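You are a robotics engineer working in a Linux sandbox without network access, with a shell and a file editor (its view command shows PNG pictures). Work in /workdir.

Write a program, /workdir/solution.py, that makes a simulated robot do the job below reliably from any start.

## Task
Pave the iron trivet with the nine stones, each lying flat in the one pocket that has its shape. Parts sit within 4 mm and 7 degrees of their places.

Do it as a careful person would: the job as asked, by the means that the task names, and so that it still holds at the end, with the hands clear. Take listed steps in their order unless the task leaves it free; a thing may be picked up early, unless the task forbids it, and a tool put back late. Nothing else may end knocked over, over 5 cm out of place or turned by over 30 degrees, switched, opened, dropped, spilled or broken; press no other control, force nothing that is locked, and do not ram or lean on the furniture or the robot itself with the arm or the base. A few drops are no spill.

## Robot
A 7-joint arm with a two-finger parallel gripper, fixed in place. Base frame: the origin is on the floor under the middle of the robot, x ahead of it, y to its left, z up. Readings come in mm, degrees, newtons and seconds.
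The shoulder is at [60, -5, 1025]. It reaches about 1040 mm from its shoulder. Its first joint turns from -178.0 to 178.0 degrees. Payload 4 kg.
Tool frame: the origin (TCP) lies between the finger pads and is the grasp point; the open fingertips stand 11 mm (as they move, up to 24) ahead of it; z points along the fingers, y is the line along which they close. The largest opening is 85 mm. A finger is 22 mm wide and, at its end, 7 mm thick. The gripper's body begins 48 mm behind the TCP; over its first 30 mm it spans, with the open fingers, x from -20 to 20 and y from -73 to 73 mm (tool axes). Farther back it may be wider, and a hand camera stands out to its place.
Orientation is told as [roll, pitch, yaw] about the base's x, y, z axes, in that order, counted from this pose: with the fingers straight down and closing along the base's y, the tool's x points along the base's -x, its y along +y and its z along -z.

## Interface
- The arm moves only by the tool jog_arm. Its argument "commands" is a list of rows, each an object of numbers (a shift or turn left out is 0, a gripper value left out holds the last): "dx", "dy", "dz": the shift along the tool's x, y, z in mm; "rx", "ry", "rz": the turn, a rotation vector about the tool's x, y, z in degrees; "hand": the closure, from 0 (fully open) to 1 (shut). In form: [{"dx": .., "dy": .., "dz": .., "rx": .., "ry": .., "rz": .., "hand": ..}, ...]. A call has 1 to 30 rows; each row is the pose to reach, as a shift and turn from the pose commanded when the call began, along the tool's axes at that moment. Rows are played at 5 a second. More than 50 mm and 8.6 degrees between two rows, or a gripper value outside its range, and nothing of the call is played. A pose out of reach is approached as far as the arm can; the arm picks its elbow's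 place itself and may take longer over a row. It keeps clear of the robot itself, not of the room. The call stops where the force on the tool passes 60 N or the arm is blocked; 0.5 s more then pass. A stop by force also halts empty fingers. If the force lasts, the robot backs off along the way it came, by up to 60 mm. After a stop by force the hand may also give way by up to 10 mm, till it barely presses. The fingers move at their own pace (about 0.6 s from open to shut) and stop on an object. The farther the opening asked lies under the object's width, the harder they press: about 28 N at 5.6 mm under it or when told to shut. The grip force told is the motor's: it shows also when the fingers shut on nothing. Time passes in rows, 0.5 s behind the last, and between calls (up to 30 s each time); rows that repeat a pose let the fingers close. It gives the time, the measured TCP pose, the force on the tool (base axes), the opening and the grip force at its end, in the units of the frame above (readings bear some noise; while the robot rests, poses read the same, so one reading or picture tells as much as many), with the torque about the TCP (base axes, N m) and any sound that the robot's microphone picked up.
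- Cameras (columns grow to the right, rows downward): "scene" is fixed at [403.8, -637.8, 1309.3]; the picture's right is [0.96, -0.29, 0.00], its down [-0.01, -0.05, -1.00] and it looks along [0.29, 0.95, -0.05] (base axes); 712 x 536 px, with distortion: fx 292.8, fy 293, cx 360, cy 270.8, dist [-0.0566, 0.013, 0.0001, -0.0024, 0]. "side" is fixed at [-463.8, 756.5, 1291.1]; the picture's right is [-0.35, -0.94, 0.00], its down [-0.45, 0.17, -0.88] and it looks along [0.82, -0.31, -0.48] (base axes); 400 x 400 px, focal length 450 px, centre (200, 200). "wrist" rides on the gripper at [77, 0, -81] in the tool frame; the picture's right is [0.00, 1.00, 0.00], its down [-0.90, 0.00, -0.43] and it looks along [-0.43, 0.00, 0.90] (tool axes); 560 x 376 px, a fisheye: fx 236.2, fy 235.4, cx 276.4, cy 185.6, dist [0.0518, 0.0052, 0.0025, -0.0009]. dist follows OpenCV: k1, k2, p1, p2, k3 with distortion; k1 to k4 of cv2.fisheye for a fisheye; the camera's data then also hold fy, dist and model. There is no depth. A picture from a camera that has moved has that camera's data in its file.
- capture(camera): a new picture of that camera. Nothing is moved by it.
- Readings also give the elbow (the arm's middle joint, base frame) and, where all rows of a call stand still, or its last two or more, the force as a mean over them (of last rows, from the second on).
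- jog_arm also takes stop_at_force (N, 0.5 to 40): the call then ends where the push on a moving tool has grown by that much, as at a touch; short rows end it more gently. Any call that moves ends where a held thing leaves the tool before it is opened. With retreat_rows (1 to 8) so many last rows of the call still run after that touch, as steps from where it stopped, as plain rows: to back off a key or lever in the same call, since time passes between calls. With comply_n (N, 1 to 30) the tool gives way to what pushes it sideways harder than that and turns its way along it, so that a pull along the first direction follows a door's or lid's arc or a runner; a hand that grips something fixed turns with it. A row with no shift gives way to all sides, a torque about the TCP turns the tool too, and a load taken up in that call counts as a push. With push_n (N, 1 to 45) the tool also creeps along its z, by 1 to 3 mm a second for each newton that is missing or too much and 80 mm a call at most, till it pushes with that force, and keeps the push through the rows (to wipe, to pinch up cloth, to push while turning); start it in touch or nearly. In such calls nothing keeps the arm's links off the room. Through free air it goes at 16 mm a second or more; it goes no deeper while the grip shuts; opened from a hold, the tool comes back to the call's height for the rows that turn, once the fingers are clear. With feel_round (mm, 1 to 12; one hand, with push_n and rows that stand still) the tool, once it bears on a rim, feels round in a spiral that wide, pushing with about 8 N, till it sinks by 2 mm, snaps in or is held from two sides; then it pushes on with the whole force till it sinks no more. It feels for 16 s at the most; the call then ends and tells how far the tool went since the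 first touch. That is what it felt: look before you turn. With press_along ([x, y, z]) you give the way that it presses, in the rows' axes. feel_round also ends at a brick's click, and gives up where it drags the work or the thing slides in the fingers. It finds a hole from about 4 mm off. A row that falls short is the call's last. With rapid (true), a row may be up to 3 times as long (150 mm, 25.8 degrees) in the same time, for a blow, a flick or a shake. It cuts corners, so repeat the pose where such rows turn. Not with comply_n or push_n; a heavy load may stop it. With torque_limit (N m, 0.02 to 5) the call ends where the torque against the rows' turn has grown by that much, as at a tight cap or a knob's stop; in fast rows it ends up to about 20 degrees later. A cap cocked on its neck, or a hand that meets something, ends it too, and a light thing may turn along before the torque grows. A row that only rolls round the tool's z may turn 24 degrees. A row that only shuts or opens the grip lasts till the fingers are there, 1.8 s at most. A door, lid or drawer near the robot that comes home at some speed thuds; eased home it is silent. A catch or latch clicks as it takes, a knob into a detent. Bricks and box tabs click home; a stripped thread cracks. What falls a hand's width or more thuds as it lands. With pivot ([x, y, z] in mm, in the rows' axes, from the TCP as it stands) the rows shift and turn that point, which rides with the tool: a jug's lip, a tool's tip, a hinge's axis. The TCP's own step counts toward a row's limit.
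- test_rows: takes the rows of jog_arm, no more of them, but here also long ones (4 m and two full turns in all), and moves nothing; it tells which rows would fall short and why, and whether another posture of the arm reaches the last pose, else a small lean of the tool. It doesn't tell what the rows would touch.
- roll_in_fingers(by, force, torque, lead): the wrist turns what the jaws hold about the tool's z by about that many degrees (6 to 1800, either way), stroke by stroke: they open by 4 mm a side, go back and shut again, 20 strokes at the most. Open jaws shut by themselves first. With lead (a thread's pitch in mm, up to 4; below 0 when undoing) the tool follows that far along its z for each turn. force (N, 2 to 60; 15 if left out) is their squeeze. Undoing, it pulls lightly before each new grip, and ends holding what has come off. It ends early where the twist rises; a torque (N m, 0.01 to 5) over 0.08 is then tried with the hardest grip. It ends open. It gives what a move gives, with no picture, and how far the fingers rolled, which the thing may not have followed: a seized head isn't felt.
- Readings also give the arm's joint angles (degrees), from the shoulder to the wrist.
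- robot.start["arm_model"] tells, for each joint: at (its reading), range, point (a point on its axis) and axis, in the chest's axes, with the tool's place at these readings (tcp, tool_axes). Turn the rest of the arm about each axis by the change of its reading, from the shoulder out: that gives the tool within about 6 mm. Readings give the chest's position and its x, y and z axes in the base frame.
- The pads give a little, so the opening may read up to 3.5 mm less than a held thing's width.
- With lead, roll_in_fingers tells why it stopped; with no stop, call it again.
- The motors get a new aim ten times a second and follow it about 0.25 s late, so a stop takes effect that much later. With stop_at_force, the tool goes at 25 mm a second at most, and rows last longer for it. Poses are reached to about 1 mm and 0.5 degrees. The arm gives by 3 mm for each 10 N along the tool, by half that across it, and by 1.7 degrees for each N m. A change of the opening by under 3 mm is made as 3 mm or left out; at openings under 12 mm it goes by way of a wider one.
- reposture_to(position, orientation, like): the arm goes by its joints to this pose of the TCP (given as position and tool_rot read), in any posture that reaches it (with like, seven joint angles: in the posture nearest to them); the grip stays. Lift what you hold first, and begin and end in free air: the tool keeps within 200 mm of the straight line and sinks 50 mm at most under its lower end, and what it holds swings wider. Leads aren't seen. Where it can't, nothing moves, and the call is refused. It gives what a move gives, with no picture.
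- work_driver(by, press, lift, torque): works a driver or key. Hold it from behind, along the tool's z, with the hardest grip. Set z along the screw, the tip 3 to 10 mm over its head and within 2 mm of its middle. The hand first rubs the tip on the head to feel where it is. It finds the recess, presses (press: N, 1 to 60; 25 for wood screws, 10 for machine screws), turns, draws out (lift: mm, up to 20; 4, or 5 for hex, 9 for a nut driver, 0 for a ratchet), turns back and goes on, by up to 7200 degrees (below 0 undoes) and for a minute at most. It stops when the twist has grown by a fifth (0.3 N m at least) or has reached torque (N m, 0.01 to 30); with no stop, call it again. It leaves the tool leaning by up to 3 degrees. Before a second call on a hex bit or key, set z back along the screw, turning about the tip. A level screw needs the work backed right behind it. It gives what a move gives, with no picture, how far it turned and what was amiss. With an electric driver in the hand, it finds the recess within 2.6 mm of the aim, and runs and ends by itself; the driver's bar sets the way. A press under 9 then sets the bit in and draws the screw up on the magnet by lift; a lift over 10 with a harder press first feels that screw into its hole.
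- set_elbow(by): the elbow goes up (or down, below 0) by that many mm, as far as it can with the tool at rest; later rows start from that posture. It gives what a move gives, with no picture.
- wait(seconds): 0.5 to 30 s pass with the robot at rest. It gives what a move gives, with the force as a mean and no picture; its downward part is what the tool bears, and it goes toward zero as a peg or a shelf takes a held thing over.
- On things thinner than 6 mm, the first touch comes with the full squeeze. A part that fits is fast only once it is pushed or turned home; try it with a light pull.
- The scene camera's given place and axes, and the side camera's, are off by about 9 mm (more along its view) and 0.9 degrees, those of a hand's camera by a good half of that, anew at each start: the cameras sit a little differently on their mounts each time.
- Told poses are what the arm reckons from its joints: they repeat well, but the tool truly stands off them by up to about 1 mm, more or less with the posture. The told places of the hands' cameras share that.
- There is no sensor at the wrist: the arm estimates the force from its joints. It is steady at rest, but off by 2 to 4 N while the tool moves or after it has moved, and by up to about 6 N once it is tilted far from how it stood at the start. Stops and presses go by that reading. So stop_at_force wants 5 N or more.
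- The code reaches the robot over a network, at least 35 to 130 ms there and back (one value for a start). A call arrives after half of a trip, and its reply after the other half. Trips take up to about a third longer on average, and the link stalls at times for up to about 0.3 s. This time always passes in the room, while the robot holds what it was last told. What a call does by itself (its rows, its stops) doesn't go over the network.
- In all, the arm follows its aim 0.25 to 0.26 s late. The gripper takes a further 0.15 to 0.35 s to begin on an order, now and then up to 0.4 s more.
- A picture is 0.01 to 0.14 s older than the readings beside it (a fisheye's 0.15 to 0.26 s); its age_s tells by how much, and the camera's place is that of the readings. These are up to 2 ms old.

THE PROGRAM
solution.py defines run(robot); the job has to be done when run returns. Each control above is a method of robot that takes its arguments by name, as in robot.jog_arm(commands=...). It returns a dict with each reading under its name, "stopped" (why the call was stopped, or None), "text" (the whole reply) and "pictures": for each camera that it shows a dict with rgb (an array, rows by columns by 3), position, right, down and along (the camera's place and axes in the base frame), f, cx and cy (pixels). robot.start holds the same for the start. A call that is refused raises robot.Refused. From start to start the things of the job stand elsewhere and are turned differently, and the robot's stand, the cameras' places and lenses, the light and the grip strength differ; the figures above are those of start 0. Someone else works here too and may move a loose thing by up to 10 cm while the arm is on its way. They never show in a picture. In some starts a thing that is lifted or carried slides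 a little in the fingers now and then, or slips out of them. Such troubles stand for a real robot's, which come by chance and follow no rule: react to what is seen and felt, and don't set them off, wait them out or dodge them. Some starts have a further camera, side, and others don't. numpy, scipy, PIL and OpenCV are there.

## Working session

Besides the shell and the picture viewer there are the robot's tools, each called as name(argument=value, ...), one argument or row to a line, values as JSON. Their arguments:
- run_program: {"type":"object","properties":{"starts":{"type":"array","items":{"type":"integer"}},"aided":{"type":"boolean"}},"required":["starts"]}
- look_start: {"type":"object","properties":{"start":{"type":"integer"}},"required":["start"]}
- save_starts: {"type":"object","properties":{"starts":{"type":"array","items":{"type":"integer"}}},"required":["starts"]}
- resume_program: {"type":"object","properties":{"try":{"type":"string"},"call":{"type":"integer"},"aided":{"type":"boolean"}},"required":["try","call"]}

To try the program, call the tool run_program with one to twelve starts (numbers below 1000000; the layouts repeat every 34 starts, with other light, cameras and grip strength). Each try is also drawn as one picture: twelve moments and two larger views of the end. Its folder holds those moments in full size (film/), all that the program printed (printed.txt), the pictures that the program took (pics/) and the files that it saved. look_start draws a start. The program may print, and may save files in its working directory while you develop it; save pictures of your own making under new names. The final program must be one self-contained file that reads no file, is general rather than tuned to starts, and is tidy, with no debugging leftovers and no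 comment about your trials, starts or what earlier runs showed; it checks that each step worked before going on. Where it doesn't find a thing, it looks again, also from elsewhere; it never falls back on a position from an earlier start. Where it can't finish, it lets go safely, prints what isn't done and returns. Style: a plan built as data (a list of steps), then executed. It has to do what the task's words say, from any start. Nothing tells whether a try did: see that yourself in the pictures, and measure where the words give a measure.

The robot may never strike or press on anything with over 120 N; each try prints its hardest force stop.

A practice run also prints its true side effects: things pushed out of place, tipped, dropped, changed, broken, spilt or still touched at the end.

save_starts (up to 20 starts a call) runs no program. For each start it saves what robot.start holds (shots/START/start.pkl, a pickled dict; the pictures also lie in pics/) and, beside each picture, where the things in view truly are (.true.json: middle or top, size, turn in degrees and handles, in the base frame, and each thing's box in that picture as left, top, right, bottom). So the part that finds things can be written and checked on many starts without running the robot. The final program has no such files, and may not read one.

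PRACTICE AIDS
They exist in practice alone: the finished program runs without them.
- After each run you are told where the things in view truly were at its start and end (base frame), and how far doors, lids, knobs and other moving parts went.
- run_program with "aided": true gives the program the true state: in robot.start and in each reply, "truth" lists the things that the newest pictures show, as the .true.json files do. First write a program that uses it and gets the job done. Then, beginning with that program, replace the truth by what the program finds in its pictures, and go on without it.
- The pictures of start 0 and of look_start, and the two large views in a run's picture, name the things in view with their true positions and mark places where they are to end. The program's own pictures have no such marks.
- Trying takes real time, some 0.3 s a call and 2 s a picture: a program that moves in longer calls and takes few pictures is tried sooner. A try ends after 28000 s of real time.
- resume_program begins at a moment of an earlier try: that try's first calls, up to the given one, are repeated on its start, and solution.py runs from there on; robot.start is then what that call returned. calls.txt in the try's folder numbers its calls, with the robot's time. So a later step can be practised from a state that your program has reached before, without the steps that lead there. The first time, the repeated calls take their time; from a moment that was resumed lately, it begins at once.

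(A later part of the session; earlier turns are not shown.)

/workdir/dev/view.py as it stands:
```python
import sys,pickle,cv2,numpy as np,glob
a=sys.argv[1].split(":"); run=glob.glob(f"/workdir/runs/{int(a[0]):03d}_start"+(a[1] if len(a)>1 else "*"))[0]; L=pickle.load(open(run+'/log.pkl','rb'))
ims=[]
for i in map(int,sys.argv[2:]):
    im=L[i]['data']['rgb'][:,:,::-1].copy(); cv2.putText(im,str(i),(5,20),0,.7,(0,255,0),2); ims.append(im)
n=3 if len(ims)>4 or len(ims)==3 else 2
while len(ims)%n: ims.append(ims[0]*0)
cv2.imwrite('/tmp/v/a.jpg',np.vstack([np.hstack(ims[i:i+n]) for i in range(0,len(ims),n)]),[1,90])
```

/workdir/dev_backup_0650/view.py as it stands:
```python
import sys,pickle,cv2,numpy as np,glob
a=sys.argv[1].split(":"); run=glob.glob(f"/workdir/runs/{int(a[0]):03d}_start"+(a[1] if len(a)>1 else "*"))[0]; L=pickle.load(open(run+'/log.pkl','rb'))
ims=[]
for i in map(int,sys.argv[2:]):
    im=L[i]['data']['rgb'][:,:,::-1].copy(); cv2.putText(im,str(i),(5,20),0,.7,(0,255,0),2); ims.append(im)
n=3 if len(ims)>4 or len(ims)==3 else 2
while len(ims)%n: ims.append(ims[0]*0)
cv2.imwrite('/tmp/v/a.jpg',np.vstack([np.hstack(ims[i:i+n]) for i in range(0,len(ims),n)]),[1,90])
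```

```bash
cd /workdir/dev && python3 flips.py 13
```

```text
===== 013_start19
. [beige corner: not found] ||T | p63 grey corner t0 s0.69 | p79 beige corner t0 s0.68 ||T | p99 grey corner t21 s0.7 [beige corner: not found] ||T | p149 brown shield t0 s0.62 | p165 brown shield t28 s0.68 [beige corner: not found] ||T | p203 beige corner t7 s0.64 | p206 brown wedge t0 s0.64 [beige corner: the stone lies otherwise than it seemed to] ||T | p233 brown wedge t90 s0.67 | p236 brown corner t0 s0.74 >pick w20 c0 d2.3/0 s0.76 h1.9/1 s0.82 rest0.19 | p241 brown wedge t0 s0.73 ||T | p257 beige long t0 s0.73 ||T | p269 beige centre t90 s0.83 >pick w20 c0 d1.4/1 s0.95 h4.7/5 s0.86 rest0.04 | p274 beige centre t0 s0.77 ||T | p290 grey block t0 s0.76 ||T | p296 grey trapezium t0 s0.77 ||T | p302 grey trapezium t101 s0.76 | p312 beige corner t7 s0.63 >pick w20 c0 d2.1/2 s0.98 h1.2/3 s0.84 rest0.09 | p317 grey trapezium t180 s0.76 >pick w63 c3 d1.3/5 s0.16 [grey trapezium: the stone is not where it was] | p337 grey trapezium t180 s0.75 >pick w63 c3 d1.1/0 s0.98 h0.7/0 s0.9 rest0.38 | p352 grey trapezium t90 s0.65 | p357 beige corner t0 s0.68 >pick w20 c0 d1.6/1 s0.89 h2.6/1 s0.78 rest0.38 | p362 grey trapezium t0 s0.81 [Not in their pockets: beige corner]
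===== 013_start21
. [brown shield: the stone is not where it was] | p38 brown shield t0 s0.66 ||T | p56 brown shield t0 s0.82 ||T | p82 brown wedge t0 s0.67 ||T | p100 beige centre t0 s0.88 ||T | p112 grey block t0 s0.75 ||T | p124 grey trapezium t0 s0.79 ||T | p130 grey trapezium t0 s0.83 [All nine stones lie in their pockets.]
===== 013_start22
. ||T | p23 brown shield t22 s0.91 ||T | p35 beige corner t16 s0.87 ||T | p41 beige corner t12 s0.86 ||T | p53 brown wedge t0 s0.9 ||T | p65 beige centre t0 s0.84 ||T | p71 brown corner t0 s0.92 ||T | p77 beige centre t14 s0.91 ||T | p89 grey trapezium t0 s0.91 ||T | p95 grey trapezium t0 s0.85 ||T | p113 grey block t0 s0.88 [All nine stones lie in their pockets.]
===== 013_start23
. ||T | p38 brown shield t12 s0.63 ||T | p56 brown wedge t171 s0.81 >pick w53 c6 d3.3/3 s0.91 h5.4/7 s0.83 rest0.19 | p69 brown wedge t90 s0.67 >pick w20 c0 d1.2/1 s0.73 h0.6/1 s0.73 rest0.19 | p84 brown wedge t0 s0.69 ||T | p96 beige long t17 s0.8 ||T | p102 beige long t12 s0.82 ||T | p114 beige centre t0 s0.85 ||T | p144 grey trapezium t23 s0.7 ||T | p150 grey trapezium t8 s0.8 ||T | p180 brown corner t32 s0.91 [All nine stones lie in their pockets.]
```

```bash
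cd /workdir/dev; for s in 19 21 22 23; do grep -h "calibrated" ../runs/013_start$s/notes.txt; done; sed -n 1,60p ../runs/013_start19/notes.txt | cut -c1-170; python3 view.py 13:19 7 8 9 10 11 12
```

```text
  calibrated [-4.18, -2.1, -6.04] [0.46, 0.22, -0.97] <439.71 462.14 776.68 | -0.02 -0.01 -48.81> 0.86
  calibrated [-1.85, 2.9, -10.01] [0.37, -0.36, -0.06] <472.70 549.48 777.03 | -0.01 0.00 51.82> 0.38
  calibrated [-0.87, -0.61, -10.11] [0.37, 0.04, 0.2] <358.52 413.89 777.12 | -0.01 0.00 -39.61> 0.33
  calibrated [1.72, -0.11, -3.45] [0.27, -0.07, 0.16] <458.18 395.38 776.70 | -0.01 -0.00 -45.38> 0.34
take_posture  0.00 [-0.10 25.80 -40.40 82.00 16.80 78.40 139.00]
find_trivet  8.00 [14.50 8.50 -13.40 93.40 2.80 66.30 -2.60]
  [pic 0]
  spot trivet <435.56 455.67 769.62 | -0.00 0.00 -49.93> 0.87 0.54
  [pic 1]
  spot trivet <439.66 455.84 770.47 | -0.01 -0.00 -49.79> 0.93 0.59
calibrate_camera  13.70 [39.70 30.40 -16.00 92.00 11.10 47.20 -8.90]
  [pic 2]
  spot trivet <439.51 454.91 771.77 | -0.02 -0.01 -49.83> 0.93 0.76
  [pic 3]
  spot trivet <447.48 459.87 774.44 | -0.01 -0.02 -49.76> 0.83 0.86
  [pic 4]
  spot trivet <444.32 462.50 768.82 | -0.01 -0.01 -49.82> 0.90 0.75
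  [pic 5]
  spot trivet <434.76 461.14 771.17 | -0.01 0.00 -49.80> 0.87 0.73
  [pic 6]
  spot trivet <431.58 461.97 774.13 | -0.01 0.01 -49.82> 0.90 0.90
  calibrated [-4.18, -2.1, -6.04] [0.46, 0.22, -0.97] <439.71 462.14 776.68 | -0.02 -0.01 -48.81> 0.86
find_stones  33.50 [63.40 52.20 44.20 63.00 -43.90 84.20 -52.00]
  [pic 7]
  glimpse [[587.0, 228.0, 784.0] [663.0, 294.0, 784.0] [742.0, 202.0, 784.0] [126.0, 653.0, 784.0] [192.0, 727.0, 784.0] [666.0, 137.0, 784.0] [327.0, 609.0, 784.0] [261.
  [pic 8]
  [pic 9]
  search [664.57, 215.57, 783.68] grey corner [[0.43 8] [0.43 20] [0.65 0] [0.65 0]]
  search [664.57, 215.57, 783.68] brown shield [[0.45 14] [0.48 25] [0.70 0] [0.70 0]]
  search [664.57, 215.57, 783.68] beige corner [[0.48 8] [0.52 0] [0.58 0] [0.65 0]]
  search [664.57, 215.57, 783.68] brown wedge [[0.40 9] [0.43 0] [0.43 0] [0.43 19]]
  search [664.57, 215.57, 783.68] beige centre [[0.48 0] [0.50 0] [0.50 0] [0.52 13]]
  search [664.57, 215.57, 783.68] grey block [[0.57 0] [0.57 0] [0.61 0] [0.68 0]]
  search [664.57, 215.57, 783.68] beige long [[0.43 0] [0.43 16] [0.44 0] [0.49 0]]
  search [664.57, 215.57, 783.68] grey trapezium [[0.50 0] [0.50 0] [0.50 0] [0.54 11]]
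  search [664.57, 215.57, 783.68] brown corner [[0.45 0] [0.49 0] [0.56 0] [0.56 0]]
  [pic 10]
  [pic 11]
  search [226.21, 630.67, 783.68] grey corner [[0.47 0] [0.47 0] [0.48 0] [0.56 0]]
  search [226.21, 630.67, 783.68] brown shield [[0.45 0] [0.48 8] [0.53 0] [0.53 0]]
  search [226.21, 630.67, 783.68] beige corner [[0.43 0] [0.44 0] [0.47 0] [0.49 12]]
  search [226.21, 630.67, 783.68] brown wedge [[0.45 0] [0.49 0] [0.71 0] [0.71 0]]
  search [226.21, 630.67, 783.68] beige centre [[0.51 8] [0.52 0] [0.73 0] [0.73 0]]
  search [226.21, 630.67, 783.68] grey block [[0.55 0] [0.55 9] [0.55 9] [0.56 0]]
  search [226.21, 630.67, 783.68] beige long [[0.52 0] [0.55 0] [0.76 0] [0.76 0]]
  search [226.21, 630.67, 783.68] grey trapezium [[0.53 0] [0.57 11] [0.75 0] [0.75 0]]
  search [226.21, 630.67, 783.68] brown corner [[0.56 0] [0.56 0] [0.61 0] [0.66 10]]
   found beige long <329.99 612.07 783.68 | 0.00 0.00 4.25> False 0.76
   found grey trapezium <264.13 538.16 783.68 | -0.00 0.00 103.67> False 0.75
   found beige centre <194.40 733.13 783.68 | 0.00 -0.00 3.28> False 0.73
  search [226.21, 630.67, 783.68] grey corner [[0.39 0] [0.45 0] [0.46 0]]
  search [226.21, 630.67, 783.68] brown shield [[0.41 0] [0.42 0] [0.44 0] [0.48 8]]
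  search [226.21, 630.67, 783.68] beige corner [[0.43 0] [0.44 0] [0.47 0] [0.49 12]]
  search [226.21, 630.67, 783.68] brown wedge [[0.40 0] [0.41 29] [0.71 0] [0.71 0]]
  search [226.21, 630.67, 783.68] grey block [[0.48 0] [0.48 0] [0.55 9] [0.55 9]]
  search [226.21, 630.67, 783.68] brown corner [[0.39 13] [0.46 6] [0.61 0] [0.66 10]]
  [pic 12]
  glimpse [[129.0, 658.0, 784.0] [228.0, 634.0, 784.0] [228.0, 634.0, 784.0]]
  [pic 13]
  [pic 14]
  search [178.54, 645.78, 783.68] grey corner [[0.44 0] [0.48 0] [0.51 10] [0.51 12]]
  search [178.54, 645.78, 783.68] brown shield [[0.45 0] [0.49 0] [0.50 13] [0.55 8]]
  search [178.54, 645.78, 783.68] beige corner [[0.46 0] [0.48 0] [0.50 0] [0.50 0]]
  search [178.54, 645.78, 783.68] brown wedge [[0.46 19] [0.51 0] [0.73 0] [0.73 0]]
```

View /tmp/v/a.jpg

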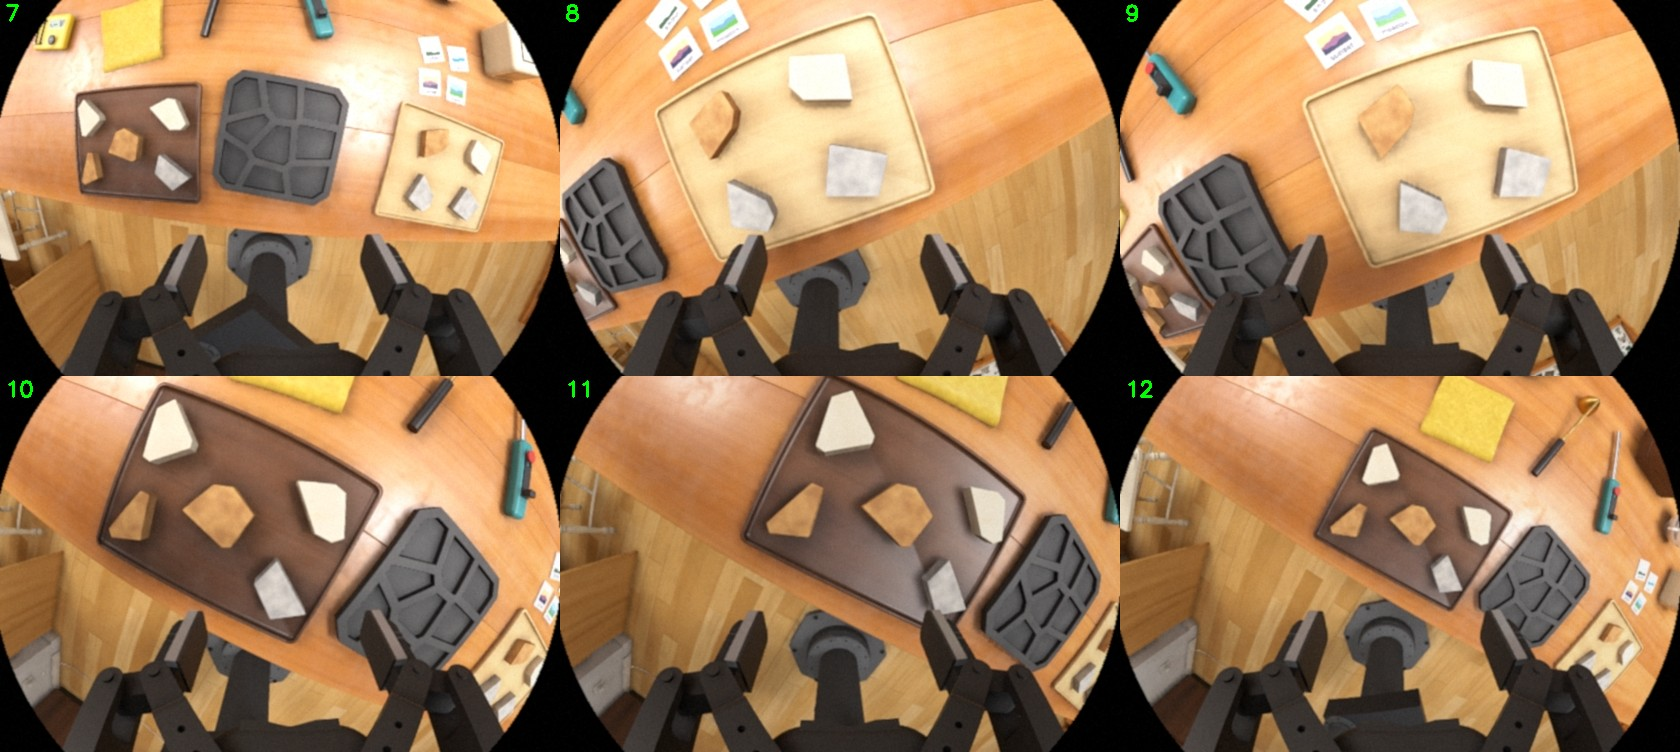

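```bash
cd /workdir/dev; ls; wc -l p*.py; cat p2_vision.py
```

```text
ba.pkl
ba.py
base.py
build.sh
cam.py
ed.py
flips.py
grips.py
lib.py
old
p1_parts.py
p2_vision.py
p3_arm.py
p4_grips.py
p5_job.py
p9_debug.py
stand.pkl
standset.py
summ.py
t1.py
t2.py
t3.py
t4.py
tr.py
view.py
x_drop.py
x_flip.py
  265 p1_parts.py
  244 p2_vision.py
  184 p3_arm.py
   93 p4_grips.py
  783 p5_job.py
   42 p9_debug.py
 1611 total
# ---------------------------------------------------------------------------- seeing

Edges = namedtuple("Edges", "points pixels normals weights offsets")
Fit = namedtuple("Fit", "pose score seen")


def edge_field(image, mask, blur):
    """Each pixel's edge as the two parts of a complex number: up to 1 long, with twice the direction across it."""
    dx, dy = (cv2.Sobel(image, cv2.CV_32F, *order) / 4 for order in ((1, 0), (0, 1)))
    field = ((dx + 1j * dy) ** 2).mean(2)
    field *= cv2.erode(mask, np.ones((3, 3))) / (np.abs(field) + 5.0 ** 2)
    return cv2.GaussianBlur(np.dstack([field.real, field.imag]).astype(np.float32), (0, 0), blur)


def facing_sides(wire, eyes):
    """Whether an eye in the part's frame sees the wall at each wire point, and the flat face more than edge-on."""
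    sight = unit(eyes[..., None, :] - wire.points)
    return (sight * wire.wall).sum(-1) > 0, (sight * unit(wire.across)).sum(-1) < -0.15


class Picture:
    """A picture of the hand's fisheye camera. "mount" corrects the camera's told pose."""

    def __init__(self, data, reading, mount):
        self.data = data
        self.tool = told_pose(reading)
        self.told = np.eye(4)
        self.told[:3, :3] = Rotation.from_matrix(
            np.column_stack([data["right"], data["down"], data["along"]])).as_matrix()
        self.told[:3, 3] = data["position"]
        self.opening = reading["opening"]
        self.image = cv2.GaussianBlur(data["rgb"].astype(np.float32), (0, 0), 0.6)
        lit = (self.image.max(2) > 12).astype(np.uint8)
        self.in_lens = np.zeros_like(lit)
        cv2.fillConvexPoly(self.in_lens, cv2.convexHull(cv2.findNonZero(cv2.erode(lit, np.ones((3, 3))))), 1)
        self.in_lens = cv2.erode(self.in_lens, np.ones((7, 7)), borderValue=0)
        self.set_mount(mount)

    def set_mount(self, mount):
        self.camera = self.told @ mount
        fingers, body = ([apply(self.tool, shape) for shape in shapes] for shapes in hand_shapes(self.opening))
        self.between_fingers = self.without(body, self.in_lens)
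        self.clear = self.without(fingers, self.between_fingers)

    def project(self, points, camera=None):
        camera = self.camera if camera is None else camera
        local = (points - camera[:3, 3]) @ camera[:3, :3]
        radius = np.maximum(np.hypot(local[..., 0], local[..., 1]), 1e-9)
        angle = np.minimum(np.arctan2(radius, local[..., 2]), 1.5)
        scale = angle * np.polyval([*self.data["dist"][::-1], 1], angle ** 2) / radius
        return np.stack([self.data["f"] * scale * local[..., 0] + self.data["cx"],
                         self.data["fy"] * scale * local[..., 1] + self.data["cy"]], -1)

    def without(self, clouds, mask=None):
        """The mask of usable pixels, less what these convex clouds of points cover."""
        covered = np.zeros_like(self.in_lens)
        for cloud in clouds:
            cv2.fillConvexPoly(covered, cv2.convexHull(np.round(self.project(cloud)).astype(np.int32)), 1)
        return (self.clear if mask is None else mask) * (1 - cv2.dilate(covered, np.ones((7, 7))))

    @staticmethod
    def sample(image, pixels, interpolation=cv2.INTER_LINEAR):
        return cv2.remap(image, pixels.astype(np.float32), None, interpolation)

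    def usable(self, points, mask):
        return self.sample(mask, self.project(points)[None], cv2.INTER_NEAREST)[0] > 0

    def edges(self, wire, pose, reach, mask, camera=None):
        """Searches up to "reach" pixels to both sides of each visible wire point for the edge in the picture.

        A stone's TOP and FOOT edges show where a face beside them does, and a CORNER on its silhouette. The trivet's
        BORDER counts where its wall is hidden. A pocket's RIM and the BORDER are darker on their inner side.
        """
        camera = self.camera if camera is None else camera
        facing, face_shows = facing_sides(wire, apply(inverse(pose), camera[:3, 3]))
        outward = np.where(wire.kind[:, None] == RIM, -wire.wall, wire.wall)
        pixels, ahead, other, outside = self.project(
            apply(pose, [wire.points + shift for shift in (0, 0.2 * wire.along, wire.across, 0.2 * outward)]), camera)
        along = unit(ahead - pixels)
        normals = along[:, ::-1] * (1, -1)
        normals *= np.sign(((outside - pixels) * normals).sum(1, keepdims=True))
        thin_wall = facing & (np.abs(((other - pixels) * normals).sum(1)) < 3)
        keep = self.sample(mask, pixels[None], cv2.INTER_NEAREST)[0] > 0
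        on_stone = face_shows | (facing & ~thin_wall)
        keep &= np.choose(wire.kind, [on_stone, on_stone, facing != face_shows, ~thin_wall, ~facing])
        if keep.sum() < 8:
            return None
        pixels, along, normals, kind = pixels[keep], along[keep], normals[keep], wire.kind[keep]

        steps = np.arange(-reach - 1.5, reach + 1.6, 0.5)
        line = pixels[:, None] + normals[:, None] * steps[:, None]
        profile = sum(self.sample(self.image, line + shift * along[:, None]) for shift in (-1.2, 0, 1.2)) / 3
        change = profile[:, 3:] - profile[:, :-3]
        steps = (steps[3:] + steps[:-3]) / 2
        strength = np.where(kind[:, None] >= RIM, np.maximum(change.mean(2), 0) * 2,
                            np.sqrt((change ** 2).mean(2)))
        inner = strength[:, 1:-1]
        peaks = (inner >= strength[:, :-2]) & (inner > strength[:, 2:])
        merit = peaks * inner / (inner + 12) * np.exp(-0.5 * (steps[1:-1] / reach) ** 2)
        best, rows = merit.argmax(1) + 1, np.arange(len(pixels))
        before, peak, after = (strength[rows, best + i] for i in (-1, 0, 1))
        offsets = steps[best] + 0.25 * np.clip((after - before) / np.maximum(2 * peak - before - after, 1e-6), -1, 1)
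        weights = peaks.any(1) * peak ** 2 / (peak ** 2 + 4.0 ** 2)
        weights *= np.where(thin_wall[keep], 0.8, 1)
        return Edges(wire.points[keep], pixels + normals * offsets[:, None], normals, weights, offsets)

    def misses(self, edges, pose, camera=None):
        """How many pixels each measured edge lies off its wire point."""
        return ((self.project(apply(pose, edges.points), camera) - edges.pixels) * edges.normals).sum(1)

    def top_view(self, plane, half, step, mask):
        """The edge field in a square of a plane, as seen from above."""
        ticks = np.arange(-half, half + step / 2, step / 2)
        grid = np.stack([*np.meshgrid(ticks, ticks), np.zeros((len(ticks),) * 2)], -1)
        pixels = self.project(apply(plane, grid))
        flat = cv2.GaussianBlur(self.sample(self.image, pixels), (0, 0), 1.0)
        return edge_field(flat, self.sample(mask, pixels, cv2.INTER_NEAREST), 1.2)[::2, ::2] @ (1, 1j)


def robust_step(misses_at, weights, start, spread, tolerance):
    """Improves the parameters, which are expected at zero within "spread", by reweighted least squares."""
    base = misses_at(start)
    slopes = np.column_stack([(misses_at(start + 0.01 * axis) - base) / 0.01 for axis in np.eye(len(start))])
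    stiffness = np.diag((tolerance / np.asarray(spread, float)) ** 2)
    change = np.zeros(len(start))
    for _ in range(5):
        trust = weights / (1 + ((base + slopes @ change) / tolerance) ** 2) ** 1.5
        weighted = slopes.T * trust
        change = -np.linalg.solve(weighted @ slopes + stiffness, weighted @ base + stiffness @ start)
    return start + change


def agreement(edges):
    """The share of the visible wire that lies on an edge in the picture."""
    return float(np.mean(edges.weights * np.exp(-0.5 * (edges.offsets / 0.9) ** 2)))


# How far a fitted pose may stray from its guess: three shifts and three turns.
FLAT = (10, 10, 0.01, 0.01, 0.01, 10)
FLAT_ANY_HEIGHT = (10, 10, 10, 0.01, 0.01, 10)
FREE = (10, 10, 10, 10, 10, 10)


def fit_wire(views, wire, guess, spread, reaches=(6, 4, 3, 2, 2), frame=None):
    """Fits a part's pose to its edges in one or more (picture, mask) views.

    "spread" counts along and about the axes of "frame", or else along and about the base's axes at the part.
    """
    frame = pose_of(guess[:3, 3]) if frame is None else frame
    in_frame = inverse(frame) @ guess

    def moved(change):
        return frame @ pose_of(change[:3], change[3:]) @ in_frame

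    def measure(change, reach):
        found = [(picture, picture.edges(wire, moved(change), reach, mask)) for picture, mask in views]
        return [(picture, edges) for picture, edges in found if edges is not None]

    change = np.zeros(6)
    for reach in reaches:
        found = measure(change, reach)
        if not found:
            return Fit(guess, 0.0, 0.0)
        change = robust_step(lambda c: np.concatenate([picture.misses(edges, moved(c)) for picture, edges in found]),
                             np.concatenate([edges.weights for _, edges in found]), change, spread, reach / 3)
    found = measure(change, 2)
    counts = [len(edges.points) for _, edges in found]
    if not found:
        return Fit(guess, 0.0, 0.0)
    return Fit(moved(change), np.average([agreement(edges) for _, edges in found], weights=counts),
               max(counts) / np.count_nonzero(np.isin(wire.kind, (TOP, RIM, BORDER))))


def match_outlines(picture, wire, plane, half, step, turn_step, count, mask):
    """The "count" poses in a square of the plane at which the wire's top edges match the picture best."""
    field = picture.top_view(plane, half, step, mask)
    size = len(field)
    shape = (fft.next_fast_len(size + int(np.abs(wire.points).max() / step)),) * 2
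    spectrum = fft.fft2(field.astype(np.complex64), shape)
    on_top = wire.kind != FOOT
    points = (wire.points[on_top] @ (1, 1j, 0)) / step
    directions = (wire.wall[on_top] @ (1, 1j, 0)) ** 2 / len(points)
    peaks = []
    for angle in np.arange(0, 360, turn_step):
        turn = np.exp(1j * np.radians(angle))
        template = np.zeros(shape, np.complex64)
        cells = tuple(np.round(part).astype(int) for part in ((points * turn).imag, (points * turn).real))
        np.add.at(template, cells, directions * turn ** 2)
        scores = fft.ifft2(spectrum * np.conj(fft.fft2(template))).real[:size, :size].copy()
        for _ in range(2):
            _, value, _, (column, row) = cv2.minMaxLoc(scores)
            peaks.append((value, column * step - half, row * step - half, angle))
            cv2.circle(scores, (column, row), int(20 / step), 0, -1)
    chosen = []
    for peak in sorted(peaks, reverse=True):
        if len(chosen) < count and all(np.hypot(peak[1] - x, peak[2] - y) > 5 or abs(wrap(peak[3] - angle)) > 15
                                       for _, x, y, angle in chosen):
            chosen.append(peak)
    return [plane @ pose_of((x, y, 0), (0, 0, angle)) for _, x, y, angle in chosen]


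def match_standing(pictures, stone, ground, half, count):
    """The "count" poses in a square of the ground at which the stone, standing on a side, matches the pictures best."""
    fields = [(picture, edge_field(picture.image, picture.clear, 1.8)) for picture in pictures]
    spots = ground + box_points((-half, half), (-half, half), (0, 0), (half * 2 // 5 + 1, half * 2 // 5 + 1, 1))
    wire = wire_of([column[::6] for column in stone.wire], corner_run(stone, 3))
    peaks = []
    for rest, angle in itertools.product(stone.standing, range(0, 360, 9)):
        pose = pose_of(turn=(0, 0, angle)) @ rest
        scores = np.zeros(len(spots))
        for picture, field in fields:
            wall, face = facing_sides(wire, apply(inverse(pose), picture.camera[:3, 3] - spots))
            shows = np.where(wire.kind == CORNER, wall != face, wall | face)
            pixels, ahead = (picture.project(spots[:, None] + apply(pose, points))
                             for points in (wire.points, wire.points + wire.along))
            across = unit(ahead - pixels) @ (1j, -1)
            matches = (picture.sample(field, pixels) @ (1, 1j) * np.conj(across) ** 2).real
            scores += (matches * shows).sum(1) / (shows.sum(1) + 10)
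        peaks.append((scores.max(), pose_of(spots[scores.argmax()]) @ pose))
    return [pose for _, pose in sorted(peaks, key=lambda peak: -peak[0])[:count]]


def calibrate(sightings, wire):
    """Fits the camera's mount and the trivet's pose together to (picture, pose seen in it) from several sides.

    Returns them with the worst miss, in pixels, of any picture.
    """
    found = [(picture, picture.edges(wire, pose, 2, picture.clear)) for picture, pose in sightings]
    weights = np.concatenate([edges.weights for _, edges in found])

    def unpack(change):
        return pose_of(change[:3], change[3:6]), sightings[0][1] @ pose_of(change[6:9], (0, 0, change[9]))

    def misses_at(change):
        mount, pose = unpack(change)
        return [picture.misses(edges, pose, picture.told @ mount) for picture, edges in found]

    change = np.zeros(10)
    for tolerance in (20, 5, 1, 0.6, 0.6):
        change = robust_step(lambda c: np.concatenate(misses_at(c)), weights, change,
                             (8, 8, 8, 1, 1, 1, 20, 20, 20, 5), tolerance)
    return (*unpack(change), max(np.percentile(np.abs(misses), 70) for misses in misses_at(change)))
```

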